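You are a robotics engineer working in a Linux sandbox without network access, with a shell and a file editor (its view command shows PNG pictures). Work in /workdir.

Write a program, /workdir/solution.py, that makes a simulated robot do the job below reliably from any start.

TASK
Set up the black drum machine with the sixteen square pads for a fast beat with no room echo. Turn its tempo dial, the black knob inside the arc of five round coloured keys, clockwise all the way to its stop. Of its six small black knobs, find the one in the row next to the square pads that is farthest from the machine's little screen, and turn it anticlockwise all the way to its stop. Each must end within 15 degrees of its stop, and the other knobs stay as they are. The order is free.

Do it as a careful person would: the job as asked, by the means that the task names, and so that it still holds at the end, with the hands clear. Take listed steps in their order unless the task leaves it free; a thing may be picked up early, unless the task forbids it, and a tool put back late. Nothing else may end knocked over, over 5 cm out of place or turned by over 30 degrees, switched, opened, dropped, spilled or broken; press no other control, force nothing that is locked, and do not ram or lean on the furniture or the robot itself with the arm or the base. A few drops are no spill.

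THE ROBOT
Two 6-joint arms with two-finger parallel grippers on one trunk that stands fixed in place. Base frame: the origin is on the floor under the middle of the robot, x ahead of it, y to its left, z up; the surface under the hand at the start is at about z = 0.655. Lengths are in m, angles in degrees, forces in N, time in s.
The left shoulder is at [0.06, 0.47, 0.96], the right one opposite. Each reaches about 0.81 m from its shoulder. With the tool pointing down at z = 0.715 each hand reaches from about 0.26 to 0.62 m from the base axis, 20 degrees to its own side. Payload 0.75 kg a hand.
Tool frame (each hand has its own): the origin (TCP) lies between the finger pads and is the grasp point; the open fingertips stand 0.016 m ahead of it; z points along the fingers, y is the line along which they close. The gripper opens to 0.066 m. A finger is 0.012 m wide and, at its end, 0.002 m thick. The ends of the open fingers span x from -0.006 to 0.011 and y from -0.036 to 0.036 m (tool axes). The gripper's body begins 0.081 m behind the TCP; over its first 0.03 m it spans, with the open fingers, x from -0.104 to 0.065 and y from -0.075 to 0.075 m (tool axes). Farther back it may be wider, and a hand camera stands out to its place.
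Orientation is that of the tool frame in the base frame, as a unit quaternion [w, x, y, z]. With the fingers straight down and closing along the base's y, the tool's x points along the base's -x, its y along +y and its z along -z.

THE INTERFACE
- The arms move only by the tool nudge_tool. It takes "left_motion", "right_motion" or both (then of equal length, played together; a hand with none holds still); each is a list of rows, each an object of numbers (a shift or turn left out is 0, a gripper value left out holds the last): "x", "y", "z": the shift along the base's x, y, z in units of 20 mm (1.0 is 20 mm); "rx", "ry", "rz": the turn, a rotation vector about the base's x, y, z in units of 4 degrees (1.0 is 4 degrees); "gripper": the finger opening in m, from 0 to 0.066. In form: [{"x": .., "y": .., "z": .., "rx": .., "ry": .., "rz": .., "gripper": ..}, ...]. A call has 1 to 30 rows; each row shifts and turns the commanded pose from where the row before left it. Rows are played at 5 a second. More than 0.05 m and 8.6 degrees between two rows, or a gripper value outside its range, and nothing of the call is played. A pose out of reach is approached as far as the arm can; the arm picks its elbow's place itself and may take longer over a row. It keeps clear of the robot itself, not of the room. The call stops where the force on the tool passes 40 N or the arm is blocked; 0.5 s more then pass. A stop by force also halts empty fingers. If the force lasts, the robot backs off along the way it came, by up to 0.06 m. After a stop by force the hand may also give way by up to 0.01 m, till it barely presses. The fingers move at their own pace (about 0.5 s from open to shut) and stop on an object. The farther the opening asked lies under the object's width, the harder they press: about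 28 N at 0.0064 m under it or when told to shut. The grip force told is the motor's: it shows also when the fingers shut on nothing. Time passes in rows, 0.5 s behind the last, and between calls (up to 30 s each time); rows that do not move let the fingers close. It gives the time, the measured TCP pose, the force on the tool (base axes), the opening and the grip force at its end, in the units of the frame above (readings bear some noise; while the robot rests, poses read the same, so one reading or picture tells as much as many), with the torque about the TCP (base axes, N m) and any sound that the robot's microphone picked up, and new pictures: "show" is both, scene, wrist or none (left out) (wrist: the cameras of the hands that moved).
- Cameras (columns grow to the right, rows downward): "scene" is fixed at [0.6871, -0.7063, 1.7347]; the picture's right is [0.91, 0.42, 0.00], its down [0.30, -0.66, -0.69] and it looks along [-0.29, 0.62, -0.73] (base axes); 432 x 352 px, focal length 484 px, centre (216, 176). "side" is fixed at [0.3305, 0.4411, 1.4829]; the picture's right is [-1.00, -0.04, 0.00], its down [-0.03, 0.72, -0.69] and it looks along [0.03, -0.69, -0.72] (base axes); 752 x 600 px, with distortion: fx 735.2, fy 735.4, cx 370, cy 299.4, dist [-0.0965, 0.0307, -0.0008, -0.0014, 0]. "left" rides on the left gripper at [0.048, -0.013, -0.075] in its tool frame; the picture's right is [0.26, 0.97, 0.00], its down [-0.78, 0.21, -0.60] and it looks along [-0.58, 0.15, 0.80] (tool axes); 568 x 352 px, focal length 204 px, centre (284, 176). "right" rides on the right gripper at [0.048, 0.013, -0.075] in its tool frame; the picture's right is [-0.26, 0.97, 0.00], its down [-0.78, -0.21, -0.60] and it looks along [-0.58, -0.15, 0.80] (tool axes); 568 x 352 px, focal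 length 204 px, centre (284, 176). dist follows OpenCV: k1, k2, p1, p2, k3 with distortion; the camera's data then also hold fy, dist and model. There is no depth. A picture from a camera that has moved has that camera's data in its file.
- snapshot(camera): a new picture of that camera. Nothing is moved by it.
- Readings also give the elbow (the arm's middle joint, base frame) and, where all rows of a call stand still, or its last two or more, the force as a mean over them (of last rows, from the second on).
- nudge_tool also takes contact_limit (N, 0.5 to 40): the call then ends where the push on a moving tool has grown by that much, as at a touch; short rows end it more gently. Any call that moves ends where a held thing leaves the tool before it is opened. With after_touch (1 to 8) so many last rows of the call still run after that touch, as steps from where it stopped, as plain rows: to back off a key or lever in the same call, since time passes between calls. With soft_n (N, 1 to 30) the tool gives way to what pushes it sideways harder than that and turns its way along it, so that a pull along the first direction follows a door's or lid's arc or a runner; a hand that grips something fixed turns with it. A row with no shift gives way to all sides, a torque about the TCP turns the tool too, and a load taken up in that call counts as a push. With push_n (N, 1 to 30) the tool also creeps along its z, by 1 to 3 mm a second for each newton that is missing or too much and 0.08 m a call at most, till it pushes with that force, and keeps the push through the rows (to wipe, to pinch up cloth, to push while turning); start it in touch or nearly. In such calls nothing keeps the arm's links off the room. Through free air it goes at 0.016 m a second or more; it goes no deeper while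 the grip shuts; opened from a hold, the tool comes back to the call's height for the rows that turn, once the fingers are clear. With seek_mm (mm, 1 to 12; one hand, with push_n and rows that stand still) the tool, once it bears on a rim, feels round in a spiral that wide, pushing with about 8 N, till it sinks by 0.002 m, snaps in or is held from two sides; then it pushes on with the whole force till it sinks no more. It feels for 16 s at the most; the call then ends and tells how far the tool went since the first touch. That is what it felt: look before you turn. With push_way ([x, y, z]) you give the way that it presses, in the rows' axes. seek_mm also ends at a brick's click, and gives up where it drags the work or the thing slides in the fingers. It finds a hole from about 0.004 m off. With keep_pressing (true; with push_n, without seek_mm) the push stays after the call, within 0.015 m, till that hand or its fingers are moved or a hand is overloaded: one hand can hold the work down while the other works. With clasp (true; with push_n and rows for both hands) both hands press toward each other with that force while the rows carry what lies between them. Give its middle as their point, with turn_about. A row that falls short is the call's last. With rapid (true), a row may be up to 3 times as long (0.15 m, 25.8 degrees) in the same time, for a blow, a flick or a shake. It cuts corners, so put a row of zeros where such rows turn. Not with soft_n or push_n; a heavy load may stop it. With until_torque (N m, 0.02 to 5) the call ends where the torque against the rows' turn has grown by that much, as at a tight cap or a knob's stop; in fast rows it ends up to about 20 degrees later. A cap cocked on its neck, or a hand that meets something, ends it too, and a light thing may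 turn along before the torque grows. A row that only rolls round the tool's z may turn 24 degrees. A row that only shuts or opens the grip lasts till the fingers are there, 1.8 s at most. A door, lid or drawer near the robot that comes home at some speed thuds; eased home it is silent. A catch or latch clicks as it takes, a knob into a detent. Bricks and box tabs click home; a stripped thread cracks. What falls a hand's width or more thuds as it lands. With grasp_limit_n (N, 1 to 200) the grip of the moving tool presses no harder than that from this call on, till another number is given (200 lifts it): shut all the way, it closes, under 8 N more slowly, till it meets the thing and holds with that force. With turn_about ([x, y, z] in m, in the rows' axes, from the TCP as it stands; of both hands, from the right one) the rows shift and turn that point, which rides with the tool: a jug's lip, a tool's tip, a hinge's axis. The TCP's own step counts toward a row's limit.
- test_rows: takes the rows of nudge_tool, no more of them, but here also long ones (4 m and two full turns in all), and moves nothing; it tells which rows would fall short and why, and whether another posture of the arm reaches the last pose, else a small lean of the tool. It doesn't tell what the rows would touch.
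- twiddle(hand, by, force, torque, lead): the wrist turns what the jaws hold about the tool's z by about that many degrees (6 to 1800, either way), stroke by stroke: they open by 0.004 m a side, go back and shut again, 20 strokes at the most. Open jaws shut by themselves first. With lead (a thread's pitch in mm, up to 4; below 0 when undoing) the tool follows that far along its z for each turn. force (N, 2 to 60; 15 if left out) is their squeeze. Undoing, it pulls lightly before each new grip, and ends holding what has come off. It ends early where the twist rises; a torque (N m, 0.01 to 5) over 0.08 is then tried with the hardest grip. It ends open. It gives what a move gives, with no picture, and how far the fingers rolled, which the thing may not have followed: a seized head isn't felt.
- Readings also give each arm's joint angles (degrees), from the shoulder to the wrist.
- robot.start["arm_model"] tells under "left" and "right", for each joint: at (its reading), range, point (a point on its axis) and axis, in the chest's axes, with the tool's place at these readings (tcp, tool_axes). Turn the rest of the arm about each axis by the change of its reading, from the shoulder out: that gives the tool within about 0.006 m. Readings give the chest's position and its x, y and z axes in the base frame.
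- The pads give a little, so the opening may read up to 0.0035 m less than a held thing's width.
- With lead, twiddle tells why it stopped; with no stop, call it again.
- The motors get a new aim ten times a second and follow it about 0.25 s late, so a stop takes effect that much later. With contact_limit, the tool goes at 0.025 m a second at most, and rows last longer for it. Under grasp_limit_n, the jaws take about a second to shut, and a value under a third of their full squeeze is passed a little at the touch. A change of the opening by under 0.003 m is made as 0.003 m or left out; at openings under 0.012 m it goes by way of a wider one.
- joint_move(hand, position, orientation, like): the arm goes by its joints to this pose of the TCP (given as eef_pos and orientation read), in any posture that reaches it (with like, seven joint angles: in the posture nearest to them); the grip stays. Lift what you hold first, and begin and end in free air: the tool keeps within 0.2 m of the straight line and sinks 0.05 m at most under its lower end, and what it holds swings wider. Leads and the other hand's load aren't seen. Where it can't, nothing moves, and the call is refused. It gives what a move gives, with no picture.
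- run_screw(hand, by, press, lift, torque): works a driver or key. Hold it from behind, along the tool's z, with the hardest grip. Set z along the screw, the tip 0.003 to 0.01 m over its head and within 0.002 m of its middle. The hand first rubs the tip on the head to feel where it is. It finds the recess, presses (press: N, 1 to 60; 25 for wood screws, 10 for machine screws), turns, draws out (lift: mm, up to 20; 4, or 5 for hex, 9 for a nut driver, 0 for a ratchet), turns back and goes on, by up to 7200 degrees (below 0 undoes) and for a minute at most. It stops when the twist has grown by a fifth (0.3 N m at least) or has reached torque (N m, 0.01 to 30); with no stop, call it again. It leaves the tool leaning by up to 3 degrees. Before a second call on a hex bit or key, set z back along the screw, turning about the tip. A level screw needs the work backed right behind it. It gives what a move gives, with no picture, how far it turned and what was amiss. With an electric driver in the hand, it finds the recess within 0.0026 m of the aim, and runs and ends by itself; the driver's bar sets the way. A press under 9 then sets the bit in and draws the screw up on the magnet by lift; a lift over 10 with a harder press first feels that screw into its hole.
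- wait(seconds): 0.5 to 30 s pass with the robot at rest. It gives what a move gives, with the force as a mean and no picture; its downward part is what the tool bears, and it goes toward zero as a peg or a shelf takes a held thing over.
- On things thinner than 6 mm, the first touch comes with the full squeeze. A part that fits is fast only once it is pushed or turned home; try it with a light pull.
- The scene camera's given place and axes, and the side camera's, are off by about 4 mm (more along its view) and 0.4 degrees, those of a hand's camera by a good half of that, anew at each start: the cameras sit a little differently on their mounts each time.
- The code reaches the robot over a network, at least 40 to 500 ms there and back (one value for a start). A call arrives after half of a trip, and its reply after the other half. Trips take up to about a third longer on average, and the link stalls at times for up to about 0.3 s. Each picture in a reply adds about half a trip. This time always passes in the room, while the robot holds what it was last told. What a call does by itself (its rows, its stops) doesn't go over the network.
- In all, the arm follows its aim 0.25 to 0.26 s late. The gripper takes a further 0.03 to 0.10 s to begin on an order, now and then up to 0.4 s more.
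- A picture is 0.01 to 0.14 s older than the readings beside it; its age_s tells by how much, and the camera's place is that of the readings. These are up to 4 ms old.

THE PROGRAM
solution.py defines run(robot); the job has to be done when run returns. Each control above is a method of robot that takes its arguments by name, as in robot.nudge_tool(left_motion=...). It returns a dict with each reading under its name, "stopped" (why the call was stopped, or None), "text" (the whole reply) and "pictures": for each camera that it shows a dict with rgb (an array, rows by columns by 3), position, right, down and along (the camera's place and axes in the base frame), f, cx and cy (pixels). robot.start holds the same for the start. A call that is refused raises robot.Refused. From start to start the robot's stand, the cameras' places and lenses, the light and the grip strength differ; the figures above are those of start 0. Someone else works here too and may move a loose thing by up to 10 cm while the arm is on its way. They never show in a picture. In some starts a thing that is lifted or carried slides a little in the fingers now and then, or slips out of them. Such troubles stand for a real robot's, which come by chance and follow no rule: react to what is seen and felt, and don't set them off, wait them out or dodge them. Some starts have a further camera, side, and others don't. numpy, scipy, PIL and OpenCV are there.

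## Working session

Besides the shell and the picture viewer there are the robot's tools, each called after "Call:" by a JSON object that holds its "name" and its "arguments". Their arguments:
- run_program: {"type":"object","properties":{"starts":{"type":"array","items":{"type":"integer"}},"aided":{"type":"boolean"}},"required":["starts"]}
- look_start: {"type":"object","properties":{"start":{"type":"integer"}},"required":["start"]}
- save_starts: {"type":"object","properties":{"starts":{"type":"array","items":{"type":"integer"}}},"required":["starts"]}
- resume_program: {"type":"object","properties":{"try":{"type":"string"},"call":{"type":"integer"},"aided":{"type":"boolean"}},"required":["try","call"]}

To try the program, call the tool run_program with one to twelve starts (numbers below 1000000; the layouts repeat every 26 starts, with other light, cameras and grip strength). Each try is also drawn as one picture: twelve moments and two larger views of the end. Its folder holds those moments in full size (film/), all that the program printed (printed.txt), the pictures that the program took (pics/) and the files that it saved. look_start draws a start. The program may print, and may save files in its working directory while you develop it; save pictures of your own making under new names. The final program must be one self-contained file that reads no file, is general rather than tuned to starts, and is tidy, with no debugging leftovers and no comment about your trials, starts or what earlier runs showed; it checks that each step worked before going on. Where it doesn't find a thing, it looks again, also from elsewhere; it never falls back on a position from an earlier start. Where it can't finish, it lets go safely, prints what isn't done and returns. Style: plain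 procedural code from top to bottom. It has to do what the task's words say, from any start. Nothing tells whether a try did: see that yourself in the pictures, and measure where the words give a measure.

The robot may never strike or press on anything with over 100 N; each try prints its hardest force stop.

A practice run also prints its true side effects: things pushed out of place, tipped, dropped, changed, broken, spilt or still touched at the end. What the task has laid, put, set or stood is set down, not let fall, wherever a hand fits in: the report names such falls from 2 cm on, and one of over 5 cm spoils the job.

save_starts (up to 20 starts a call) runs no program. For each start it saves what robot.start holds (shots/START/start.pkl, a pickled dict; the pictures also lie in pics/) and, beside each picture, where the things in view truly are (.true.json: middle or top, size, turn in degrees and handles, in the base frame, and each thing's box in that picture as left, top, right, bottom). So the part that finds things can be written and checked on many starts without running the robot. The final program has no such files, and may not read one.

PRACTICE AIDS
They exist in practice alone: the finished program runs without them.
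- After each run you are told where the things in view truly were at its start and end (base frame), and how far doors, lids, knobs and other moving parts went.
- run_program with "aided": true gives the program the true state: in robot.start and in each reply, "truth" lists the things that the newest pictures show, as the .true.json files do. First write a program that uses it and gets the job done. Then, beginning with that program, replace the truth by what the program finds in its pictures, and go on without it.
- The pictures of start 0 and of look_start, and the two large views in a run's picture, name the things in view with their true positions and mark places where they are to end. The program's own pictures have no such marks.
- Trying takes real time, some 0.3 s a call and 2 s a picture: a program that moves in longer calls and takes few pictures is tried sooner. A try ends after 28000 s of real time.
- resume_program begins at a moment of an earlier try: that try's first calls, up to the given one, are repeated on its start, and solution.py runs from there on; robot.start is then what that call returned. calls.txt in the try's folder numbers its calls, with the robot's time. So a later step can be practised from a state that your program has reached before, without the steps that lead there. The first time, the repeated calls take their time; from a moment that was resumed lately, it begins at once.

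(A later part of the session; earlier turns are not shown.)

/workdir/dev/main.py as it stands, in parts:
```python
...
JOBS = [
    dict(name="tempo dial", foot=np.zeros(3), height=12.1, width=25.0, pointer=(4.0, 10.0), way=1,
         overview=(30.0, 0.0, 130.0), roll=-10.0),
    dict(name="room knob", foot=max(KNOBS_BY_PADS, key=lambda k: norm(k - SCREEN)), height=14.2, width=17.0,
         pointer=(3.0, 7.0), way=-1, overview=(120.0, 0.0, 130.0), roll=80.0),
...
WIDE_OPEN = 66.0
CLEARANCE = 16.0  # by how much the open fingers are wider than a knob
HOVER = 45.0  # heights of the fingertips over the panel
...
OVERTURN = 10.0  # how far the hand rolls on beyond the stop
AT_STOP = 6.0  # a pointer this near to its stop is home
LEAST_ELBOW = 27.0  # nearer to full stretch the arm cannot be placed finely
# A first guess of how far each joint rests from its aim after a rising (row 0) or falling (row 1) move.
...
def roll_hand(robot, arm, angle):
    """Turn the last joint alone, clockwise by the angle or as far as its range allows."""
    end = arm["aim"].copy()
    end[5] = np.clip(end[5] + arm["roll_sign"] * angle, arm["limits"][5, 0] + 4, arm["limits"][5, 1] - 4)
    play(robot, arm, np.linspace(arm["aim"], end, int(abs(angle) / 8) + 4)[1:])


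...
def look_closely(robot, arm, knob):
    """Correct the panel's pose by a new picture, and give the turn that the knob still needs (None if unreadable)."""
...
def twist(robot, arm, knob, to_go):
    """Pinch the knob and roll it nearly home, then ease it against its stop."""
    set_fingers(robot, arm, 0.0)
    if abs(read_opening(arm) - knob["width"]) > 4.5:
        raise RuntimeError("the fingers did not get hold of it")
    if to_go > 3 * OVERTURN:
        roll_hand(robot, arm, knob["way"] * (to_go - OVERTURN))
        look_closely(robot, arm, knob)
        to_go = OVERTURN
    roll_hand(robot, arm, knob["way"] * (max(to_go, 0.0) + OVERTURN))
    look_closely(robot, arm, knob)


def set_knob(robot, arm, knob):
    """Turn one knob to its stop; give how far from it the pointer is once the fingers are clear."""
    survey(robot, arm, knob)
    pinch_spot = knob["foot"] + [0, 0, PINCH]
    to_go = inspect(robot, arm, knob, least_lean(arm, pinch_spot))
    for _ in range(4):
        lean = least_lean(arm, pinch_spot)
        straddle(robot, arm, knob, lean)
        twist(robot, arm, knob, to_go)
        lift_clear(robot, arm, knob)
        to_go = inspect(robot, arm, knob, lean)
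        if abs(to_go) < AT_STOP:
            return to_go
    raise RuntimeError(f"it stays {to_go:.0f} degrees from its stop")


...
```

```bash
cd /workdir && sed -n 253,352p dev/main.py; cat runs/005_start0/trace.txt
```

```text
        misses = norm(project(view, points)[:, None] - blobs[:, :2], axis=2) / sizes[:, None]
        misses += np.abs(np.log(sizes[:, None] / blobs[:, 2])) > 0.3
        hit = misses.min(axis=1) < 0.4
        if hit.sum() < 4:
            return 0, pose
        pixels = np.ascontiguousarray(blobs[misses.argmin(axis=1)[hit], :2])
        rvec, tvec = cv2.solvePnPRefineLM(centres[hit], pixels, view["lens"], None, rvec, tvec)
    return hit.sum(), pose


def search_panel(view):
    """The panel's pose in the camera's frame, wherever it is in the picture, or None."""
    blobs = bright_blobs(view)
    matches = []
    for arc, first in itertools.product(key_arcs(blobs), (0, 1)):
        _, rvecs, tvecs, _ = cv2.solvePnPGeneric(KEYS[first:first + 4] * [1, 1, 0], arc, view["lens"], None,
                                                 flags=cv2.SOLVEPNP_IPPE)
        matches += [match_blobs(view, blobs, rvec, tvec) for rvec, tvec in zip(rvecs, tvecs)]
    matches.sort(key=lambda match: -match[0])
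    return best_panel_fit(view, [pose for hits, pose in matches[:8] if hits], 10.0, 150, 0.7)


def follow_panel(view, guess):
    """The panel's pose in the camera's frame, if it lies within some 30 pixels of the guess, or None."""
    points, _, normals, seen = draw_outline(view, PANEL, guess)
    if seen.sum() < 25:
        return None
    span = np.linspace(-30, 30, 21) * np.median(points[seen, 2]) / view["lens"][0, 0]
    shifts = np.array([[x, y, 0] for x in span for y in span]) @ guess[:3, :3].T
    pixels = project(view, points[seen] + shifts[:, None])
    image = cv2.GaussianBlur(np.log(view["grey"] + 10), (0, 0), 1.5)
    inside, on, outside = (sample(image, pixels + k * normals[seen]) for k in (-3, 0, 3))
    contrast = np.where(PANEL["kind"][seen] == "rim", inside - outside, 3 * (on - np.maximum(inside, outside)))
    scores = (contrast.clip(-0.2, 0.4) * sample(view["free"], pixels)).sum(axis=1)
    return best_panel_fit(view, [guess, frame(origin=shifts[scores.argmax()]) @ guess], 0.5, 35, 0.85)


def edge_agreement(view, outline, pose, shifts, blur):
    """For each shift of an outline in the camera's frame, how well the picture's edges run along it."""
    points, _, normals, _ = draw_outline(view, outline, pose)
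    down, right = np.gradient(cv2.GaussianBlur(np.log(view["grey"] + 10), (0, 0), blur))
    slope = right + 1j * down
    doubled = np.pad((slope / (np.abs(slope) + 0.02 / blur)) ** 2, 1)
    pixels = np.rint(project(view, points + shifts[:, None]) + 1).astype(int)
    found = doubled[pixels[..., 1].clip(0, doubled.shape[0] - 1), pixels[..., 0].clip(0, doubled.shape[1] - 1)]
    return (found @ (normals[:, 0] - 1j * normals[:, 1]) ** 2).real


def find_seat(view, tool, opening):
    """The camera's true pose in the tool frame, from the fingers in its picture, or None."""
    outline = finger_outline(opening)
    pose = inv(view["camera"]) @ tool
    for blur, step, sideways, depth in ((2.5, 1.0, 8, 13), (1.2, 0.3, 4, 4)):
        span = range(-sideways, sideways + 1)
        shifts = step * np.array(list(itertools.product(span, span, range(-depth, depth + 1))))
        pose = frame(origin=shifts[edge_agreement(view, outline, pose, shifts, blur).argmax()]) @ pose
    fit = fit_outline(view, outline, pose, 0.25)
    return inv(fit["pose"]) if fit["share"] > 0.5 else None


def mask_fingers(view, seat, opening):
    for hull, side in itertools.product(FINGER_HULLS, (-1, 1)):
        pixels = project(view, apply(inv(seat), (np.array(hull) + [0, opening / 2, 0]) * [1, side, 1]))
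        cv2.fillConvexPoly(view["free"], cv2.convexHull(np.rint(pixels).astype(np.int32)), 0)


def read_pointer(view, panel, knob):
    """How far the knob's white pointer still is from the stop it has to reach, or None if it doesn't show."""
    angles = np.radians(np.arange(-180, 180, 2))
    spokes = np.c_[np.sin(angles), np.cos(angles), 0 * angles][:, None] * np.linspace(*knob["pointer"], 9)[:, None]
    pixels = project(view, apply(panel, spokes + knob["foot"] + [0, 0, knob["height"]]))
    light = sample(view["grey"], pixels).mean(axis=1)
    light -= np.median(light)
    weights = np.maximum(light - light.max() / 2, 0)
    direction = weights @ np.exp(1j * angles)
    if light.max() < 10 or abs(direction) < 0.9 * weights.sum() or sample(view["free"], pixels).mean() < 0.5:
        return None
    return SWEEP - knob["way"] * np.angle(direction, deg=True)


# ---------------------------------------------------------------- the arm's model

def make_arm(start, hand):
    """What is known of one arm: its six joints, its last readings and aim, and what its camera has found."""
    model = start["arm_model"][hand]
    chest = frame(Rotation.from_matrix(np.transpose(start["chest axes"])).as_matrix(),
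                  1000 * np.array(start["chest position"]))
    real = norm(model["axis"], axis=1) > 0.5
    tool = frame(Rotation.from_matrix(np.transpose(model["tool_axes"])).as_matrix(), 1000 * np.array(model["tcp"]))
    return dict(hand=hand, real=real, at=np.array(model["at"])[real], limits=np.array(model["range"])[real],
                points=apply(chest, 1000 * np.array(model["point"])[real]), tool=chest @ tool,
                axes=unit(np.array(model["axis"])[real]) @ chest[:3, :3].T,
                roll_sign=np.sign(tool[:3, 2] @ model["axis"][-1]), lag=JOINT_LAG.copy(),
                reply=start, aim=None, seat=None, panel=None, low=False)


def read_joints(arm):
    return np.array(arm["reply"][arm["hand"] + "_joint angles"])[arm["real"]]


1.5 l travel w 66.0 g 0.0 F 14 tz -0.03 j3 96 j6 48 e [ 0.3 1.6 -0.2 -0.1 0.3 0.3]
2.5 r travel w 66.0 g 0.0 F 16 tz 0.07 j3 96 j6 48 e [ 0.2 1.6 -0.1 -0. -0. 0.2]
4.0 l travel w 66.0 g 0.1 F 19 tz 0.00 j3 70 j6 65 e [-0.2 0.4 0.6 0.4 0.6 -0.5]
5.8 l set_fi w 66.0 g 0.1 F 6 tz 0.02 j3 70 j6 65 e [0. 1.6 0.3 0.3 0. 0. ]
5.8 l survey tip [ 27.5 -7.5 116.7] lean 1.5 w 66.0 g 0.1 F 6 tz 0.02 j3 70 j6 65 e [0. 1.6 0.3 0.3 0. 0. ]
8.2 l glide tip [ 0.4 1.1 47.4] lean 0.2 w 42.7 g 0.1 F 5 tz -0.03 j3 81 j6 77 e [ 0.2 0.3 -0.2 0.2 0.6 -0.3]
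8.2 l look_c tip [ 1.7 -2.3 47. ] lean 0.2 togo 188.7 fit [(216, 0.94), (216, 0.94)]
10.1 l glide tip [ 0. 0.7 21.7] lean 0.2 w 42.7 g 0.1 F 16 tz -0.06 j3 81 j6 78 e [ 0.1 0.4 0.7 0.1 0.3 -0.2]
10.1 l look_c tip [ 0. 0.2 21.3] lean 0.1 togo 188.7 fit [(186, 0.98), (186, 0.98)]
11.6 l glide tip [1.4 1.1 9.5] lean 0.5 w 42.7 g 0.0 F 5 tz -0.03 j3 81 j6 78 e [ 0.2 0.4 0.4 -0.1 -0.1 0.1]
11.6 l look_c tip [1.6 0.9 9.5] lean 0.7 togo 189.5 fit [(169, 0.98), (169, 0.98)]
12.6 l glide tip [ 0.4 -1. 5.7] lean 0.1 w 42.7 g 0.0 F 17 tz 0.09 j3 81 j6 78 e [ 0.2 0.3 1. -0.1 -0.5 0.1]
12.6 l look_c tip [ 0.6 -1.2 5.7] lean 0.1 togo 189.6 fit [(164, 0.97), (164, 0.97)]
13.7 l glide tip [0.4 0.5 7.3] lean 0.1 w 42.7 g 0.1 F 18 tz 0.04 j3 80 j6 78 e [ 0.1 0.5 0.6 0.1 -0.1 0.3]
13.7 l look_c tip [0.4 0.6 7.1] lean 0.1 togo 189.4 fit [(170, 0.98), (170, 0.98)]
15.6 l set_fi tip [0.1 1.5 7.3] lean 0.0 w 29.1 g 8.7 F 7 tz 0.08 j3 80 j6 78 e [ 0. 1.4 0.3 -0. 0.1 -0. ]
21.1 l roll_h tip [ 0.4 -1.2 7.3] lean 0.5 w 29.1 g 8.0 F 3 tz -0.14 j3 81 j6 -100 e [0.3 1.5 0.5 0.4 0.3 0.7]
21.1 l look_c tip [ 0.2 -1.2 7.1] lean 0.5 togo 9.4 fit [(148, 0.99), (148, 0.99)]
23.4 l roll_h tip [0.1 0.5 6.7] lean 0.5 w 28.7 g 8.5 F 1 tz 0.01 j3 81 j6 -121 e [0.1 1.4 0.5 0.4 0.1 0.2]
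23.4 l look_c tip [-0. 0.7 6.8] lean 0.5 togo -0.6 fit [(160, 0.96), (160, 0.96)]
25.3 l set_fi tip [-0.2 1.4 6.6] lean 0.4 w 40.6 g 0.1 F 12 tz -0.02 j3 81 j6 -121 e [-0.1 1.4 0.5 0.1 -0.1 -0. ]
27.2 l glide tip [ 0.8 1.2 51.6] lean 0.4 w 40.6 g 0.1 F 18 tz 0.03 j3 81 j6 -121 e [-0.1 2.5 0.2 -0.2 -0.3 0.6]
33.0 l glide tip [-1.7 -0.2 43.7] lean 0.4 w 40.6 g 0.1 F 10 tz -0.05 j3 81 j6 77 e [-0. 0.5 0.1 0.3 0.4 -0.4]
33.0 l look_c tip [-1.9 0.6 43.7] lean 0.7 togo 0.7 fit [(210, 0.96), (210, 0.96)]
34.7 l travel tip [-167.5 -53.1 272.1] lean 19.1 w 40.6 g 0.0 F 14 tz -0.03 j3 96 j6 48 e [ 0.1 1.7 -0.2 -0.1 -0.2 0.3]
36.2 r travel w 66.0 g 0.0 F 19 tz -0.01 j3 74 j6 62 e [-0.2 0.3 0.9 0.3 0.4 -0.1]
37.9 r set_fi w 66.0 g 0.1 F 8 tz -0.02 j3 74 j6 62 e [ 0. 1.5 0.3 0. -0. 0. ]
37.9 r survey tip [ -82.5 -145.8 115.1] lean 2.6 w 66.0 g 0.1 F 8 tz -0.02 j3 74 j6 62 e [ 0. 1.5 0.3 0. -0. 0. ]
42.0 r glide tip [-1.1 -0.7 43.7] lean 0.2 w 33.0 g 0.1 F 23 tz -0.08 j3 57 j6 117 e [ 0.2 0.5 1. -0.1 0. -0.2]
42.0 r look_c tip [-11.1 2. 39.9] lean 0.4 togo 211.4 fit [(72, 0.48), (165, 0.99)]
43.6 r glide tip [ 0.8 -0.2 20.7] lean 0.4 w 33.0 g 0.0 F 29 tz 0.09 j3 60 j6 116 e [ 0. 3.1 -0.5 0.5 0.4 -0. ]
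43.6 r look_c tip [ 0.3 0.3 20.2] lean 0.5 togo 211.6 fit [(117, 0.95), (117, 0.95)]
45.1 r glide tip [-0.4 -0.5 10.3] lean 0.1 w 33.0 g 0.1 F 8 tz 0.02 j3 61 j6 117 e [ 0.1 0.3 -0.2 0.5 0.3 -0.3]
45.1 r look_c tip [-0.6 -0.7 10.6] lean 0.0 togo 209.4 fit [(110, 0.96), (110, 0.96)]
46.4 r glide tip [-1.1 2.9 7.7] lean 0.5 w 33.0 g 0.2 F 7 tz 0.07 j3 60 j6 117 e [0.2 0.3 0.4 0.1 0.2 0.1]
46.4 r look_c tip [-1.4 2.9 7.5] lean 0.6 togo 210.5 fit [(100, 0.95), (100, 0.95)]
47.5 r glide tip [ 0.8 -1.8 4.3] lean 0.4 w 33.0 g 0.2 F 11 tz -0.04 j3 61 j6 117 e [ 0.2 1. 0.2 -0.3 -0.4 0.3]
47.5 r look_c tip [ 0.8 -1.5 4.4] lean 0.4 togo 209.5 fit [(98, 0.96), (98, 0.96)]
48.5 r glide tip [ 0.3 -1.2 5.4] lean 0.3 w 33.0 g 0.1 F 18 tz 0.04 j3 61 j6 117 e [ 0.2 1.4 0.7 -0.3 0.1 0.3]
48.5 r look_c tip [ 0.4 -1.4 5.2] lean 0.3 togo 210.7 fit [(103, 0.97), (103, 0.97)]
49.7 r glide tip [-0.4 0.4 6.9] lean 0.1 w 33.0 g 0.0 F 16 tz -0.02 j3 60 j6 117 e [ 0.1 1.6 -0. -0.1 0.7 0.3]
49.7 r look_c tip [-0.5 0.4 7.1] lean 0.0 togo 211.1 fit [(105, 0.97), (105, 0.97)]
51.5 r set_fi tip [-0.9 -0. 7.3] lean 0.1 w 18.9 g 8.5 F 3 tz 0.06 j3 60 j6 117 e [0.1 1.6 0.3 0.2 0.1 0. ]
57.7 r roll_h tip [1. 0.6 7.1] lean 0.1 w 18.7 g 7.8 F 5 tz 0.02 j3 61 j6 -84 e [ 0.1 1.5 0.5 0.1 -0.1 0.7]
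57.7 r look_c tip [1.4 0.6 7.4] lean 0.4 togo 11.7 fit [(149, 0.92), (149, 0.92)]
59.4 r roll_h tip [1.3 1.1 7.8] lean 0.4 w 19.0 g 8.6 F 2 tz 0.13 j3 61 j6 -104 e [-0. 1.5 0.4 0.3 0.1 0.8]
59.4 r look_c tip [1.3 1.2 7.9] lean 0.4 togo -2.5 fit [(142, 0.93), (142, 0.93)]
61.2 r set_fi tip [1.5 1.3 7.9] lean 0.3 w 33.0 g 0.0 F 6 tz -0.06 j3 61 j6 -104 e [-0. 1.6 0.3 0. -0. -0.3]
63.2 r glide tip [ 1.5 0.3 51.5] lean 0.0 w 33.0 g 0.1 F 22 tz -0.04 j3 61 j6 -104 e [-0.1 2.9 -0. -0.4 -0.2 0.3]
69.6 r glide tip [-0.9 2.9 45.5] lean 0.6 w 33.0 g 0.1 F 3 tz -0.09 j3 61 j6 116 e [ 0. 0.4 0.5 -0. -0.1 -0.5]
69.6 r look_c tip [-0.5 3.1 44.7] lean 0.4 togo -2.7 fit [(157, 0.98), (157, 0.98)]
71.3 r travel tip [ 79.1 -213.5 272.3] lean 19.6 w 33.0 g 0.1 F 15 tz 0.04 j3 96 j6 48 e [-0.1 1.7 -0.1 -0.3 -0.4 0.5]
```

View /workdir/start0/pics/000_side.png

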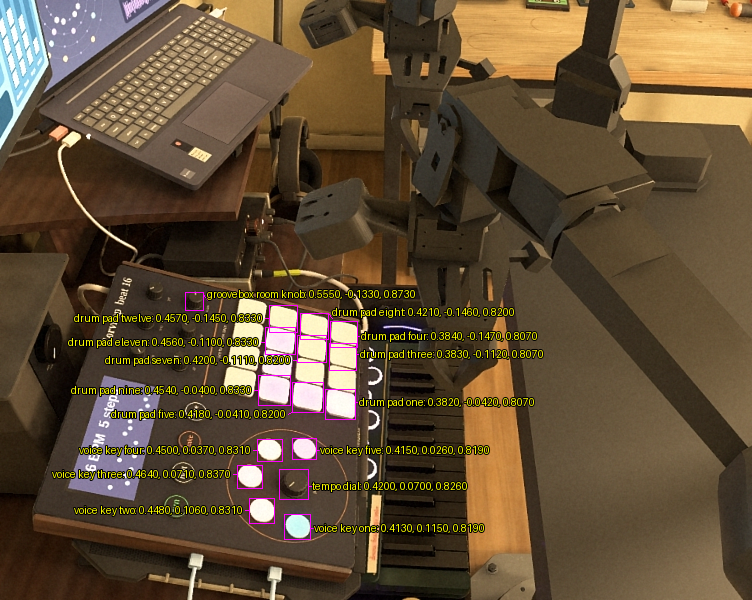

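```bash
cd /workdir && python - <<'E'
s=open('dev/main.py').read()
s=s.replace("height=12.1, width=25.0","height=12.1, width=29.0").replace("height=14.2, width=17.0","height=14.2, width=19.0")
s=s.replace("CLEARANCE = 16.0","CLEARANCE = 14.0")
s=s.replace("LEAST_ELBOW = 27.0","LEAST_ELBOW = 36.0")
old=s[s.index("    if to_go > 3 * OVERTURN:"):s.index("def set_knob")]
new='''    if to_go > 3 * OVERTURN:
        roll_hand(robot, arm, knob["way"] * (to_go - OVERTURN))
        seen = look_closely(robot, arm, knob)
        to_go = OVERTURN if seen is None else min(seen, 3 * OVERTURN)
    roll_hand(robot, arm, knob["way"] * (max(to_go, 0.0) + OVERTURN))


'''
s=s.replace(old,new)
open('dev/main.py','w').write(s)
E
cat dev/main.py dev/hook.py > solution.py
```

```text
(no output)
```

Call:
{"name": "run_program", "arguments": {"starts": [7,10,12,14]}}

```text
start 7: the program ran to its end; ended at 77 s after 48 calls; force stops 0; side effects: none; picture: runs/006_start7/film.png
truly, at the start (base frame, m): tempo dial middle [0.47, 0.12, 0.826], turned to 81.0 degrees (shut 0.0, open 270.0); groovebox room knob middle [0.605, -0.083, 0.873], turned to 210.0 degrees (shut 0.0, open 270.0); drum pad four middle [0.434, -0.097, 0.807], slid to -0.0 (shut 0.0, open 0.002); drum pad eight middle [0.471, -0.096, 0.82], slid to -0.0 (shut 0.0, open 0.002); drum pad twelve middle [0.507, -0.095, 0.833], slid to -0.0 (shut 0.0, open 0.002); drum pad three middle [0.433, -0.062, 0.807], slid to -0.0 (shut 0.0, open 0.002); drum pad seven middle [0.47, -0.061, 0.82], slid to -0.0 (shut 0.0, open 0.002); drum pad eleven middle [0.506, -0.06, 0.833], slid to -0.0 (shut 0.0, open 0.002); drum pad sixteen middle [0.543, -0.095, 0.845], slid to -0.0 (shut 0.0, open 0.002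); drum pad two middle [0.433, -0.027, 0.807], slid to -0.0 (shut 0.0, open 0.002); drum pad six middle [0.469, -0.026, 0.82], slid to -0.0 (shut 0.0, open 0.002); drum pad fifteen middle [0.542, -0.059, 0.845], slid to -0.0 (shut 0.0, open 0.002); drum pad ten middle [0.505, -0.025, 0.833], slid to -0.0 (shut 0.0, open 0.002); drum pad one middle [0.432, 0.008, 0.807], slid to -0.0 (shut 0.0, open 0.002); drum pad fourteen middle [0.541, -0.024, 0.845], slid to -0.0 (shut 0.0, open 0.002); drum pad five middle [0.468, 0.009, 0.82], slid to -0.0 (shut 0.0, open 0.002)
truly, at the end (base frame, m): tempo dial middle [0.47, 0.12, 0.826], turned to 270.0 degrees (shut 0.0, open 270.0); groovebox room knob middle [0.605, -0.083, 0.873], turned to -0.0 degrees (shut 0.0, open 270.0); voice key one middle [0.463, 0.165, 0.819], slid to -0.0 (shut 0.0, open 0.002); drum pad four middle [0.434, -0.097, 0.807], slid to -0.0 (shut 0.0, open 0.002); voice key two middle [0.498, 0.156, 0.831], slid to -0.0 (shut 0.0, open 0.002); drum pad eight middle [0.47, -0.096, 0.82], slid to -0.0 (shut 0.0, open 0.002); drum pad three middle [0.433, -0.062, 0.807], slid to -0.0 (shut 0.0, open 0.002); voice key five middle [0.465, 0.076, 0.819], slid to -0.0 (shut 0.0, open 0.002); voice key three middle [0.514, 0.121, 0.836], slid to -0.0 (shut 0.0, open 0.002); drum pad twelve middle [0.507, -0.095, 0.833], slid to -0.0 (shut 0.0, open 0.002); drum pad seven middle [0.47, -0.061, 0.82], slid to -0.0 (shut 0.0, open 0.002); voice key four middle [0.5, 0.087, 0.831], slid to -0.0 (shut 0.0, open 0.002); drum pad two middle [0.432, -0.027, 0.807], slid to -0.0 (shut 0.0, open 0.002); drum pad eleven middle [0.506, -0.06, 0.833], slid to -0.0 (shut 0.0, open 0.002); drum pad sixteen middle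 [0.543, -0.095, 0.845], slid to -0.0 (shut 0.0, open 0.002); groovebox run key middle [0.574, 0.169, 0.858], slid to -0.0 (shut 0.0, open 0.002)
truly, parts that move: tempo dial turns from 0 (shut) to 270 (open) degrees: 81 at the start, 81 to 270 on the way, 270 at the end; groovebox room knob turns from 0 (shut) to 270 (open) degrees: 210 at the start, -0 to 211 on the way, -0 at the end; drum pad four slides from 0 (shut) to 2 (open) mm: -0 at the start, -0 to -0 on the way, -0 at the end; drum pad eight slides from 0 (shut) to 2 (open) mm: -0 at the start, -0 to -0 on the way, -0 at the end; drum pad twelve slides from 0 (shut) to 2 (open) mm: -0 at the start, -0 to -0 on the way, -0 at the end; drum pad three slides from 0 (shut) to 2 (open) mm: -0 at the start, -0 to -0 on the way, -0 at the end; drum pad seven slides from 0 (shut) to 2 (open) mm: -0 at the start, -0 to -0 on the way, -0 at the end; drum pad eleven slides from 0 (shut) to 2 (open) mm: -0 at the start, -0 to -0 on the way, -0 at the end
The tempo dial is at its stop: its pointer reads 0.1 degrees from it.
The room knob is at its stop: its pointer reads 0.9 degrees from it.

start 10: the program ran to its end; ended at 75 s after 42 calls; force stops 0; side effects: none; picture: runs/006_start10/film.png
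truly, at the start (base frame, m): tempo dial middle [0.47, 0.12, 0.826], turned to 81.0 degrees (shut 0.0, open 270.0); groovebox room knob middle [0.605, -0.083, 0.873], turned to 210.0 degrees (shut 0.0, open 270.0); drum pad four middle [0.434, -0.097, 0.807], slid to -0.0 (shut 0.0, open 0.002); drum pad three middle [0.433, -0.062, 0.807], slid to -0.0 (shut 0.0, open 0.002); voice key one middle [0.463, 0.165, 0.819], slid to -0.0 (shut 0.0, open 0.002); drum pad eight middle [0.471, -0.096, 0.82], slid to -0.0 (shut 0.0, open 0.002); voice key five middle [0.465, 0.076, 0.819], slid to -0.0 (shut 0.0, open 0.002); drum pad seven middle [0.47, -0.061, 0.82], slid to -0.0 (shut 0.0, open 0.002); drum pad two middle [0.433, -0.027, 0.807], slid to -0.0 (shut 0.0, open 0.002); voice key two middle [0.498, 0.156, 0.831], slid to -0.0 (shut 0.0, open 0.002); voice key four middle [0.5, 0.087, 0.831], slid to -0.0 (shut 0.0, open 0.002); drum pad twelve middle [0.507, -0.095, 0.833], slid to -0.0 (shut 0.0, open 0.002); drum pad one middle [0.432, 0.009, 0.807], slid to -0.0 (shut 0.0, open 0.002); drum pad six middle [0.469, -0.026, 0.82], slid to -0.0 (shut 0.0, open 0.002); voice key three middle [0.514, 0.122, 0.837], slid to -0.0 (shut 0.0, open 0.002); drum pad eleven middle [0.506, -0.06, 0.833], slid to -0.0 (shut 0.0, open 0.002)
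truly, at the end (base frame, m): tempo dial middle [0.47, 0.121, 0.826], turned to 270.0 degrees (shut 0.0, open 270.0); groovebox room knob middle [0.605, -0.083, 0.873], turned to 0.0 degrees (shut 0.0, open 270.0); voice key one middle [0.463, 0.165, 0.819], slid to -0.0 (shut 0.0, open 0.002); drum pad four middle [0.434, -0.097, 0.807], slid to -0.0 (shut 0.0, open 0.002); voice key two middle [0.498, 0.156, 0.831], slid to -0.0 (shut 0.0, open 0.002); drum pad eight middle [0.47, -0.096, 0.82], slid to -0.0 (shut 0.0, open 0.002); drum pad three middle [0.433, -0.062, 0.807], slid to -0.0 (shut 0.0, open 0.002); drum pad twelve middle [0.507, -0.095, 0.833], slid to -0.0 (shut 0.0, open 0.002); voice key five middle [0.465, 0.076, 0.819], slid to -0.0 (shut 0.0, open 0.002); drum pad seven middle [0.469, -0.061, 0.82], slid to -0.0 (shut 0.0, open 0.002); voice key three middle [0.514, 0.122, 0.836], slid to -0.0 (shut 0.0, open 0.002); voice key four middle [0.5, 0.087, 0.831], slid to -0.0 (shut 0.0, open 0.002); drum pad two middle [0.432, -0.027, 0.807], slid to -0.0 (shut 0.0, open 0.002); drum pad eleven middle [0.506, -0.06, 0.833], slid to -0.0 (shut 0.0, open 0.002); drum pad sixteen middle [0.543, -0.094, 0.845], slid to -0.0 (shut 0.0, open 0.002); headphone plug middle [0.563, -0.246, 0.822], turned -90.0 degrees
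truly, parts that move: tempo dial turns from 0 (shut) to 270 (open) degrees: 81 at the start, 81 to 270 on the way, 270 at the end; groovebox room knob turns from 0 (shut) to 270 (open) degrees: 210 at the start, -0 to 210.4 on the way, 0 at the end; drum pad four slides from 0 (shut) to 2 (open) mm: -0 at the start, -0 to -0 on the way, -0 at the end; drum pad three slides from 0 (shut) to 2 (open) mm: -0 at the start, -0 to -0 on the way, -0 at the end; voice key one slides from 0 (shut) to 2 (open) mm: -0 at the start, -0 to -0 on the way, -0 at the end; drum pad eight slides from 0 (shut) to 2 (open) mm: -0 at the start, -0 to -0 on the way, -0 at the end; voice key five slides from 0 (shut) to 2 (open) mm: -0 at the start, -0 to -0 on the way, -0 at the end; drum pad seven slides from 0 (shut) to 2 (open) mm: -0 at the start, -0 to -0 on the way, -0 at the end
The tempo dial is at its stop: its pointer reads 0.4 degrees from it.
The room knob is at its stop: its pointer reads 2.7 degrees from it.

start 12: the program ran to its end; ended at 95 s after 50 calls; force stops 0; side effects: none; picture: runs/006_start12/film.png
truly, at the start (base frame, m): tempo dial middle [0.47, 0.12, 0.826], turned to 81.0 degrees (shut 0.0, open 270.0); groovebox room knob middle [0.605, -0.083, 0.873], turned to 210.0 degrees (shut 0.0, open 270.0); voice key one middle [0.463, 0.165, 0.819], slid to -0.0 (shut 0.0, open 0.002); voice key two middle [0.498, 0.156, 0.831], slid to -0.0 (shut 0.0, open 0.002); voice key three middle [0.514, 0.121, 0.837], slid to -0.0 (shut 0.0, open 0.002); voice key five middle [0.465, 0.076, 0.819], slid to -0.0 (shut 0.0, open 0.002); voice key four middle [0.5, 0.087, 0.831], slid to -0.0 (shut 0.0, open 0.002); groovebox run key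 middle [0.574, 0.169, 0.858], slid to -0.0 (shut 0.0, open 0.002); groovebox halt key middle [0.575, 0.133, 0.858], slid to -0.0 (shut 0.0, open 0.002); groovebox take key middle [0.576, 0.097, 0.858], slid to -0.0 (shut 0.0, open 0.002); drum pad one middle [0.432, 0.008, 0.807], slid to -0.0 (shut 0.0, open 0.002); drum pad five middle [0.468, 0.009, 0.82], slid to -0.0 (shut 0.0, open 0.002); drum pad nine middle [0.504, 0.01, 0.833], slid to -0.0 (shut 0.0, open 0.002); groovebox wipe key middle [0.577, 0.061, 0.858], slid to -0.0 (shut 0.0, open 0.002); groovebox middle [0.556, 0.046, 0.836], turned -89.0 degrees; drum pad thirteen middle [0.541, 0.011, 0.845], slid to -0.0 (shut 0.0, open 0.002)
truly, at the end (base frame, m): tempo dial middle [0.47, 0.12, 0.826], turned to 270.0 degrees (shut 0.0, open 270.0); groovebox room knob middle [0.605, -0.083, 0.873], turned to 0.0 degrees (shut 0.0, open 270.0); voice key one middle [0.463, 0.165, 0.819], slid to -0.0 (shut 0.0, open 0.002); drum pad four middle [0.434, -0.097, 0.807], slid to -0.0 (shut 0.0, open 0.002); voice key two middle [0.498, 0.155, 0.831], slid to -0.0 (shut 0.0, open 0.002); drum pad eight middle [0.47, -0.096, 0.82], slid to -0.0 (shut 0.0, open 0.002); drum pad three middle [0.433, -0.062, 0.807], slid to -0.0 (shut 0.0, open 0.002); drum pad twelve middle [0.507, -0.095, 0.833], slid to -0.0 (shut 0.0, open 0.002); voice key three middle [0.514, 0.121, 0.836], slid to -0.0 (shut 0.0, open 0.002); voice key five middle [0.465, 0.076, 0.819], slid to -0.0 (shut 0.0, open 0.002); drum pad seven middle [0.47, -0.061, 0.82], slid to -0.0 (shut 0.0, open 0.002); voice key four middle [0.5, 0.087, 0.831], slid to -0.0 (shut 0.0, open 0.002); drum pad two middle [0.432, -0.027, 0.807], slid to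 -0.0 (shut 0.0, open 0.002); drum pad eleven middle [0.506, -0.06, 0.833], slid to -0.0 (shut 0.0, open 0.002); drum pad sixteen middle [0.543, -0.095, 0.845], slid to -0.0 (shut 0.0, open 0.002); headphone plug middle [0.563, -0.246, 0.822], turned -90.0 degrees
truly, parts that move: tempo dial turns from 0 (shut) to 270 (open) degrees: 81 at the start, 81 to 270 on the way, 270 at the end; groovebox room knob turns from 0 (shut) to 270 (open) degrees: 210 at the start, -0 to 216.8 on the way, 0 at the end; voice key one slides from 0 (shut) to 2 (open) mm: -0 at the start, -0 to -0 on the way, -0 at the end; voice key two slides from 0 (shut) to 2 (open) mm: -0 at the start, -0 to -0 on the way, -0 at the end; voice key three slides from 0 (shut) to 2 (open) mm: -0 at the start, -0 to -0 on the way, -0 at the end; voice key five slides from 0 (shut) to 2 (open) mm: -0 at the start, -0 to -0 on the way, -0 at the end; voice key four slides from 0 (shut) to 2 (open) mm: -0 at the start, -0 to -0 on the way, -0 at the end; groovebox run key slides from 0 (shut) to 2 (open) mm: -0 at the start, -0 to -0 on the way, -0 at the end
The tempo dial is at its stop: its pointer reads 0.7 degrees from it.
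The room knob is at its stop: its pointer reads 0.7 degrees from it.

start 14: the program ran to its end; ended at 71 s after 44 calls; force stops 0; side effects: none; picture: runs/006_start14/film.png
truly, at the start (base frame, m): tempo dial middle [0.47, 0.12, 0.826], turned to 81.0 degrees (shut 0.0, open 270.0); groovebox room knob middle [0.605, -0.083, 0.873], turned to 210.0 degrees (shut 0.0, open 270.0); drum pad four middle [0.434, -0.097, 0.807], slid to -0.0 (shut 0.0, open 0.002); drum pad three middle [0.433, -0.062, 0.807], slid to -0.0 (shut 0.0, open 0.002); drum pad eight middle [0.471, -0.096, 0.82], slid to -0.0 (shut 0.0, open 0.002); drum pad seven middle [0.47, -0.061, 0.82], slid to -0.0 (shut 0.0, open 0.002); voice key one middle [0.463, 0.165, 0.819], slid to -0.0 (shut 0.0, open 0.002); drum pad two middle [0.433, -0.027, 0.807], slid to -0.0 (shut 0.0, open 0.002); drum pad twelve middle [0.507, -0.095, 0.833], slid to -0.0 (shut 0.0, open 0.002); voice key two middle [0.498, 0.156, 0.831], slid to -0.0 (shut 0.0, open 0.002); drum pad six middle [0.469, -0.026, 0.82], slid to -0.0 (shut 0.0, open 0.002); drum pad eleven middle [0.506, -0.06, 0.833], slid to -0.0 (shut 0.0, open 0.002); drum pad one middle [0.432, 0.009, 0.807], slid to -0.0 (shut 0.0, open 0.002); voice key three middle [0.514, 0.122, 0.837], slid to -0.0 (shut 0.0, open 0.002); drum pad sixteen middle [0.543, -0.094, 0.845], slid to -0.0 (shut 0.0, open 0.002); drum pad ten middle [0.505, -0.025, 0.833], slid to -0.0 (shut 0.0, open 0.002)
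truly, at the end (base frame, m): tempo dial middle [0.47, 0.12, 0.826], turned to 270.0 degrees (shut 0.0, open 270.0); groovebox room knob middle [0.605, -0.083, 0.873], turned to 0.0 degrees (shut 0.0, open 270.0); voice key one middle [0.463, 0.165, 0.819], slid to -0.0 (shut 0.0, open 0.002); drum pad four middle [0.434, -0.097, 0.807], slid to -0.0 (shut 0.0, open 0.002); voice key two middle [0.498, 0.156, 0.831], slid to -0.0 (shut 0.0, open 0.002); drum pad eight middle [0.47, -0.096, 0.82], slid to -0.0 (shut 0.0, open 0.002); drum pad three middle [0.433, -0.062, 0.807], slid to -0.0 (shut 0.0, open 0.002); voice key five middle [0.465, 0.076, 0.819], slid to -0.0 (shut 0.0, open 0.002); voice key three middle [0.514, 0.121, 0.836], slid to -0.0 (shut 0.0, open 0.002); drum pad twelve middle [0.507, -0.095, 0.833], slid to -0.0 (shut 0.0, open 0.002); voice key four middle [0.5, 0.087, 0.831], slid to -0.0 (shut 0.0, open 0.002); drum pad seven middle [0.47, -0.061, 0.82], slid to -0.0 (shut 0.0, open 0.002); drum pad two middle [0.432, -0.027, 0.807], slid to -0.0 (shut 0.0, open 0.002); groovebox run key middle [0.574, 0.169, 0.858], slid to -0.0 (shut 0.0, open 0.002); drum pad eleven middle [0.506, -0.06, 0.833], slid to -0.0 (shut 0.0, open 0.002); drum pad sixteen middle [0.543, -0.094, 0.845], slid to -0.0 (shut 0.0, open 0.002)
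truly, parts that move: tempo dial turns from 0 (shut) to 270 (open) degrees: 81 at the start, 81 to 270 on the way, 270 at the end; groovebox room knob turns from 0 (shut) to 270 (open) degrees: 210 at the start, -0 to 210.6 on the way, 0 at the end; drum pad four slides from 0 (shut) to 2 (open) mm: -0 at the start, -0 to -0 on the way, -0 at the end; drum pad three slides from 0 (shut) to 2 (open) mm: -0 at the start, -0 to -0 on the way, -0 at the end; drum pad eight slides from 0 (shut) to 2 (open) mm: -0 at the start, -0 to -0 on the way, -0 at the end; drum pad seven slides from 0 (shut) to 2 (open) mm: -0 at the start, -0 to -0 on the way, -0 at the end; voice key one slides from 0 (shut) to 2 (open) mm: -0 at the start, -0 to -0 on the way, -0 at the end; drum pad two slides from 0 (shut) to 2 (open) mm: -0 at the start, -0 to -0 on the way, -0 at the end
The tempo dial is at its stop: its pointer reads 0.2 degrees from it.
The room knob is at its stop: its pointer reads 0.8 degrees from it.
```

```bash
cd /workdir && grep ' r ' runs/006_start12/trace.txt; echo; for s in 7 10 14; do grep ' r ' runs/006_start$s/trace.txt | cut -c1-130 | tail -n +4; echo; done
```

```text
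3.2 r travel w 65.9 g 0.1 F 14 tz 0.02 j3 96 j6 48 e [ 0.2 1.8 -0.2 0.2 0.4 0.1]
45.2 r travel w 65.9 g 0.0 F 28 tz -0.04 j3 37 j6 55 e [-0.1 0.4 0.7 0.3 0.5 -0.5]
47.4 r set_fi w 65.9 g 0.0 F 21 tz 0.00 j3 36 j6 55 e [ 0. 1.7 -0.6 0.2 0.5 -0.1]
47.4 r survey tip [ -95.8 -136.2 133.5] lean 5.2 w 65.9 g 0.0 F 21 tz 0.00 j3 36 j6 55 e [ 0. 1.7 -0.6 0.2 0.5 -0.1]
52.4 r glide tip [-2.1 -1.9 43.9] lean 5.7 w 33.1 g 0.0 F 7 tz -0.04 j3 39 j6 120 e [ 0.4 0.7 -0.4 -0.2 0.6 -0.2]
52.4 r look_c tip [ 2. -18.6 23.6] lean 4.4 togo None fit [(33, 0.26), (31, 0.24), (39, 0.31), (112, 0.94)]
56.4 r glide tip [ 0.5 -0.4 46.8] lean 6.0 w 33.1 g 0.1 F 26 tz -0.07 j3 31 j6 159 e [ 0.3 -0.1 1.8 -0.2 -0.6 -0.2]
56.4 r look_c tip [ 2.9 2.4 47.6] lean 5.9 togo 210.4 fit [(153, 1.0), (153, 1.0)]
59.6 r glide tip [ 1.3 -3.7 18.4] lean 7.3 w 33.1 g 0.1 F 33 tz 0.08 j3 39 j6 120 e [ 0.1 2.6 0.8 -0.1 0. 0.5]
59.6 r look_c tip [-1.9 -6.6 18.9] lean 7.1 togo 211.0 fit [(97, 0.94), (97, 0.94)]
61.7 r glide tip [ 1.3 1.5 21.6] lean 8.0 w 33.1 g 0.0 F 10 tz -0.00 j3 38 j6 120 e [ 0.1 2.8 1.3 0.2 -0.3 -0. ]
61.7 r look_c tip [ 1.9 1.3 21.5] lean 8.0 togo 210.4 fit [(86, 0.93), (86, 0.93)]
64.0 r glide tip [-0.2 1.2 10.7] lean 8.1 w 33.1 g 0.0 F 26 tz -0.04 j3 37 j6 120 e [ 0.1 0.4 0.8 -0.4 0.4 0.3]
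64.0 r look_c tip [-1.3 0.5 10.5] lean 8.1 togo 210.5 fit [(70, 0.91), (70, 0.91)]
66.0 r glide tip [-0.3 -1.6 2.7] lean 7.8 w 33.1 g 0.0 F 8 tz -0.02 j3 38 j6 119 e [ 0.3 0.4 0.7 -0.1 -0. 0.2]
66.0 r look_c tip [-0.5 -2.7 2.7] lean 7.7 togo 210.5 fit [(62, 0.89), (62, 0.89)]
67.9 r glide tip [ 0.6 -0.7 4.8] lean 7.7 w 33.1 g 0.1 F 23 tz 0.04 j3 37 j6 119 e [ 0.2 0.6 1.1 0.1 -0.3 -0.3]
67.9 r look_c tip [0.6 0.2 5.4] lean 8.0 togo 209.4 fit [(65, 0.92), (66, 0.93)]
70.5 r set_fi tip [-0.8 0.7 7. ] lean 8.2 w 19.8 g 8.6 F 4 tz 0.04 j3 36 j6 119 e [ 0.1 1.5 0.4 -0.1 0. 0.2]
77.0 r roll_h tip [-0.3 0.8 8.9] lean 8.4 w 19.4 g 9.9 F 12 tz -0.06 j3 37 j6 -81 e [ 0.1 1.1 0.8 0.4 -0.1 0.3]
77.0 r look_c tip [0.8 0.6 8.5] lean 8.5 togo 11.9 fit [(153, 0.92), (153, 0.92)]
79.4 r roll_h tip [0.6 0.6 8.5] lean 8.4 w 19.8 g 11.1 F 7 tz 0.23 j3 37 j6 -102 e [ 0.1 1.1 0.8 0.4 -0.1 1. ]
81.7 r set_fi tip [ 1.3 2. 10.6] lean 8.4 w 32.8 g 0.2 F 21 tz -0.06 j3 36 j6 -102 e [-0.1 1.5 0.3 0. 0.3 -0.4]
84.0 r glide tip [ 6.7 -3.5 52.3] lean 8.1 w 32.8 g 0.1 F 31 tz 0.02 j3 42 j6 -102 e [-0.2 2.8 0.5 0.2 -0.4 -0.1]
92.0 r glide tip [ 0.2 -0.2 43. ] lean 7.6 w 32.8 g 0.2 F 10 tz 0.03 j3 36 j6 120 e [-0.1 0.8 0.5 -0. -0. -0.1]
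92.0 r look_c tip [ 2. 3.1 42.5] lean 7.4 togo -0.7 fit [(118, 0.97), (121, 0.99)]
95.0 r travel tip [ 137.5 -266.7 280.2] lean 16.4 w 32.8 g 0.1 F 13 tz 0.04 j3 96 j6 48 e [-0. 1.8 -0.1 -0.2 -0.3 0.5]

39.9 r survey tip [ -87.3 -139.6 131. ] lean 2.2 w 66.1 g 0.1 F 23 tz 0.02 j3 41 j6 56 e [ 0. 1.5 -0.2 0. 0.5 0. ]
44.5 r glide tip [ 0.6 -1. 42.7] lean 8.8 w 33.5 g 0.1 F 15 tz -0.09 j3 41 j6 119 e [ 0.1 0.6 0.1 0. 0.4 -0.3]
44.5 r look_c tip [-0.3 -7.2 33.6] lean 7.9 togo 212.4 fit [(106, 0.94), (106, 0.94)]
46.2 r glide tip [-1.1 2.5 25.3] lean 9.4 w 33.5 g 0.2 F 7 tz 0.05 j3 39 j6 119 e [ 0.1 0.7 -0. 0.1 0.5 -0. ]
46.2 r look_c tip [-1.7 2.6 25.7] lean 9.4 togo 212.0 fit [(86, 0.92), (86, 0.92)]
47.6 r glide tip [-0.5 0.1 22.1] lean 9.0 w 33.5 g 0.1 F 31 tz 0.02 j3 40 j6 119 e [ 0. 2.8 -0.2 0.1 0.3 0.1]
47.6 r look_c tip [-0.2 -0.6 21.6] lean 8.9 togo 211.1 fit [(80, 0.9), (80, 0.9)]
49.3 r glide tip [ 0.2 -0.8 9.3] lean 8.9 w 33.5 g 0.2 F 28 tz -0.04 j3 40 j6 118 e [ 0.1 0.5 0.7 -0. 0.3 0.1]
49.3 r look_c tip [ 0.2 -0.4 10.1] lean 9.0 togo 211.6 fit [(69, 0.92), (69, 0.92)]
50.7 r glide tip [0.2 0.4 6.2] lean 9.0 w 33.5 g 0.0 F 21 tz -0.03 j3 39 j6 118 e [-0. 0.4 0.7 0.1 0.3 0.3]
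50.7 r look_c tip [-1.4 0.2 7. ] lean 9.4 togo 207.9 fit [(53, 0.8), (54, 0.82), (58, 0.88), (56, 0.85)]
52.3 r glide tip [0.6 0.4 6.4] lean 9.1 w 33.5 g 0.0 F 13 tz 0.06 j3 39 j6 119 e [ 0.1 0.1 1.1 -0.1 -0.5 0.3]
52.3 r look_c tip [0.9 0. 6.3] lean 9.0 togo 208.5 fit [(64, 0.91), (64, 0.91)]
54.5 r set_fi tip [0.6 0.4 8.9] lean 8.9 w 19.6 g 9.3 F 15 tz 0.04 j3 38 j6 119 e [ 0.1 1.5 -0.2 0.3 0.6 0.1]
60.8 r roll_h tip [-0.1 0.8 8.1] lean 9.4 w 19.6 g 12.0 F 9 tz 0.09 j3 39 j6 -83 e [ 0.2 1.4 0.4 0.3 -0.2 0.3]
60.8 r look_c tip [-0. 0.6 7.4] lean 9.3 togo 11.9 fit [(156, 0.92), (156, 0.92)]
63.3 r roll_h tip [-0.2 0.5 7.7] lean 9.1 w 20.2 g 9.9 F 9 tz 0.08 j3 39 j6 -106 e [ 0.2 1.4 0.3 0.4 -0.1 -0.1]
65.1 r set_fi tip [0.3 0.3 7.8] lean 8.9 w 33.1 g 0.1 F 18 tz 0.04 j3 39 j6 -106 e [-0. 1.5 0.4 0.1 0.2 -0. ]
67.2 r glide tip [ 4.7 -7.8 46.5] lean 8.2 w 33.1 g 0.1 F 31 tz 0.04 j3 44 j6 -105 e [-0.2 3.4 -0.7 0.3 0.3 -0.5]
74.8 r glide tip [ 0.1 0.9 43.4] lean 8.9 w 33.1 g 0.1 F 3 tz -0.12 j3 39 j6 119 e [ 0. 0.9 0. 0.2 0.2 -0.5]
74.8 r look_c tip [ 1.4 2.7 43. ] lean 8.7 togo -0.9 fit [(116, 0.99), (114, 0.98)]
77.2 r travel tip [ 135.3 -264.1 286.7] lean 18.1 w 33.1 g 0.1 F 14 tz 0.02 j3 96 j6 48 e [-0.3 1.7 -0.2 -0. -0.3 0.1]

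41.2 r survey tip [ -83.9 -138.5 120.7] lean 3.6 w 65.9 g 0.0 F 22 tz 0.05 j3 40 j6 56 e [0. 1.5 0. 0.1 0.3 0.1]
45.8 r glide tip [ 1.3 -1.7 42.1] lean 4.6 w 33.1 g 0.2 F 12 tz -0.07 j3 42 j6 122 e [-0. 0.5 0.4 0.2 0.2 -0.6]
45.8 r look_c tip [ 8. -14.7 31.1] lean 3.9 togo 213.0 fit [(113, 0.78), (131, 0.94)]
48.1 r glide tip [-0.6 0.6 24.4] lean 8.0 w 33.1 g 0.2 F 10 tz 0.03 j3 40 j6 123 e [0.1 0.7 0.3 0.2 0.5 0. ]
48.1 r look_c tip [-0.6 1.5 24.3] lean 8.2 togo 212.1 fit [(108, 0.92), (109, 0.92)]
50.1 r glide tip [-0.9 0.4 9.2] lean 8.2 w 33.1 g 0.1 F 8 tz -0.00 j3 40 j6 123 e [ 0.2 0.7 0.3 -0.2 0.2 0.3]
50.1 r look_c tip [-1.1 -1.7 8. ] lean 8.0 togo 212.1 fit [(88, 0.92), (88, 0.92)]
51.6 r glide tip [ 0.2 -0.2 5.6] lean 7.6 w 33.1 g 0.0 F 31 tz 0.02 j3 38 j6 123 e [ 0.2 0.9 -0.1 -0.3 0.5 0.1]
51.6 r look_c tip [0.3 0.3 6.8] lean 7.5 togo 212.0 fit [(83, 0.88), (83, 0.88)]
53.9 r set_fi tip [0.8 0.4 7.7] lean 7.5 w 19.8 g 8.4 F 28 tz -0.01 j3 38 j6 123 e [-0.1 1.7 -0.1 0.2 0.5 0. ]
60.2 r roll_h tip [0.4 0.1 8.5] lean 7.5 w 19.4 g 10.6 F 14 tz 0.09 j3 38 j6 -80 e [ 0.1 1.7 -0.1 0.2 0.5 0.4]
60.2 r look_c tip [0.5 0.4 8.7] lean 7.8 togo 9.8 fit [(150, 0.91), (150, 0.91)]
62.2 r roll_h tip [0.2 0.6 8.5] lean 7.9 w 19.8 g 11.9 F 28 tz 0.18 j3 38 j6 -99 e [0.2 1.5 0.2 0. 0.2 0.8]
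64.1 r set_fi tip [0.2 0.7 9. ] lean 8.0 w 32.8 g 0.0 F 15 tz -0.05 j3 38 j6 -100 e [ 0. 1.6 0.3 0. 0.2 -0.4]
66.3 r glide tip [ 3.3 -5.6 47.3] lean 7.5 w 32.8 g 0.1 F 32 tz 0.01 j3 44 j6 -99 e [-0.1 3.4 -0.5 0. 0.2 -0.2]
73.0 r glide tip [ 1.1 -0.9 45.5] lean 8.0 w 32.8 g 0.1 F 22 tz 0.04 j3 42 j6 123 e [ 0.1 0.2 1.4 -0. -0.5 -0.1]
73.0 r look_c tip [ 2.6 0.3 45.2] lean 7.9 togo -2.7 fit [(146, 0.99), (144, 0.98)]
75.3 r travel tip [ 153.3 -250.8 288.1] lean 18.5 w 32.8 g 0.1 F 14 tz 0.01 j3 96 j6 48 e [-0.1 1.6 0.2 -0.1 -0.6 0.5]

37.8 r survey tip [ -82.2 -138.7 123.5] lean 2.2 w 65.9 g 0.0 F 11 tz -0.03 j3 39 j6 56 e [ 0. 1.6 -0.3 0. 0.5 0. ]
41.9 r glide tip [ 0.7 -1.9 43. ] lean 5.8 w 32.9 g 0.0 F 6 tz -0.04 j3 42 j6 124 e [ 0.1 0.3 0.6 0.1 0. -0.5]
41.9 r look_c tip [ 8.9 -7.3 42.9] lean 5.7 togo 211.3 fit [(66, 0.46), (128, 0.99)]
43.9 r glide tip [-0.6 -0.5 23.5] lean 7.8 w 32.9 g 0.0 F 32 tz -0.04 j3 39 j6 124 e [ 0.2 0.7 0.2 -0. 0.6 0. ]
43.9 r look_c tip [-0.4 0. 23.3] lean 7.8 togo 211.3 fit [(96, 0.95), (96, 0.95)]
45.6 r glide tip [ 1.1 -1.2 8.2] lean 7.6 w 32.9 g 0.0 F 27 tz 0.03 j3 39 j6 124 e [ 0.2 0.8 0.2 -0.1 0.7 0.3]
45.6 r look_c tip [ 0.5 -1.2 8.5] lean 7.6 togo 210.4 fit [(80, 0.95), (80, 0.95)]
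46.8 r glide tip [ 0.1 -1.1 4.1] lean 7.6 w 32.9 g 0.1 F 31 tz 0.00 j3 39 j6 124 e [ 0.2 0.8 0. -0.2 0.9 0.5]
46.8 r look_c tip [ 0.4 -1.1 4.8] lean 8.0 togo 209.1 fit [(69, 0.91), (69, 0.91)]
48.0 r glide tip [ 1.1 -0.6 5.9] lean 7.8 w 32.9 g 0.2 F 34 tz -0.02 j3 38 j6 124 e [ 0.1 0.3 1.1 -0.1 -0.3 0.6]
48.0 r look_c tip [ 0.8 -0.5 6.3] lean 8.0 togo 208.8 fit [(71, 0.89), (71, 0.89)]
50.0 r set_fi tip [-0.7 0.9 7.6] lean 8.4 w 20.0 g 8.7 F 30 tz -0.03 j3 38 j6 124 e [ 0. 1.5 0.2 0.4 -0. -0.3]
56.2 r roll_h tip [-0.3 0.7 8.5] lean 8.5 w 19.6 g 11.5 F 31 tz 0.04 j3 38 j6 -77 e [ 0.1 1.4 0.4 0.3 -0.1 0.5]
56.2 r look_c tip [0.5 0.4 8. ] lean 8.5 togo 10.8 fit [(148, 0.91), (148, 0.91)]
58.0 r roll_h tip [0.6 0.2 9.4] lean 8.1 w 19.6 g 11.6 F 9 tz 0.19 j3 38 j6 -97 e [0.1 1.5 0. 0.3 0.5 1. ]
59.8 r set_fi tip [0.5 0.6 9.8] lean 8.3 w 32.6 g 0.2 F 18 tz -0.06 j3 38 j6 -98 e [ 0. 1.5 0.4 0.1 0.2 -0.3]
61.8 r glide tip [ 5.6 -4.3 49.2] lean 7.8 w 32.6 g 0.0 F 31 tz 0.02 j3 44 j6 -97 e [-0.3 3.3 -0.4 0.5 -0. -0.6]
68.4 r glide tip [ 1.4 0. 46.8] lean 8.0 w 32.6 g 0.0 F 10 tz -0.05 j3 40 j6 124 e [ 0. 0.1 1.2 -0.1 -0.1 -0.3]
68.4 r look_c tip [ 1. 0.4 46.6] lean 7.6 togo -0.8 fit [(131, 0.98), (131, 0.98)]
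70.6 r travel tip [ 159.7 -244. 292.4] lean 20.5 w 32.6 g 0.0 F 15 tz 0.02 j3 96 j6 48 e [-0.2 1.8 -0.3 -0. -0.1 0.3]
```

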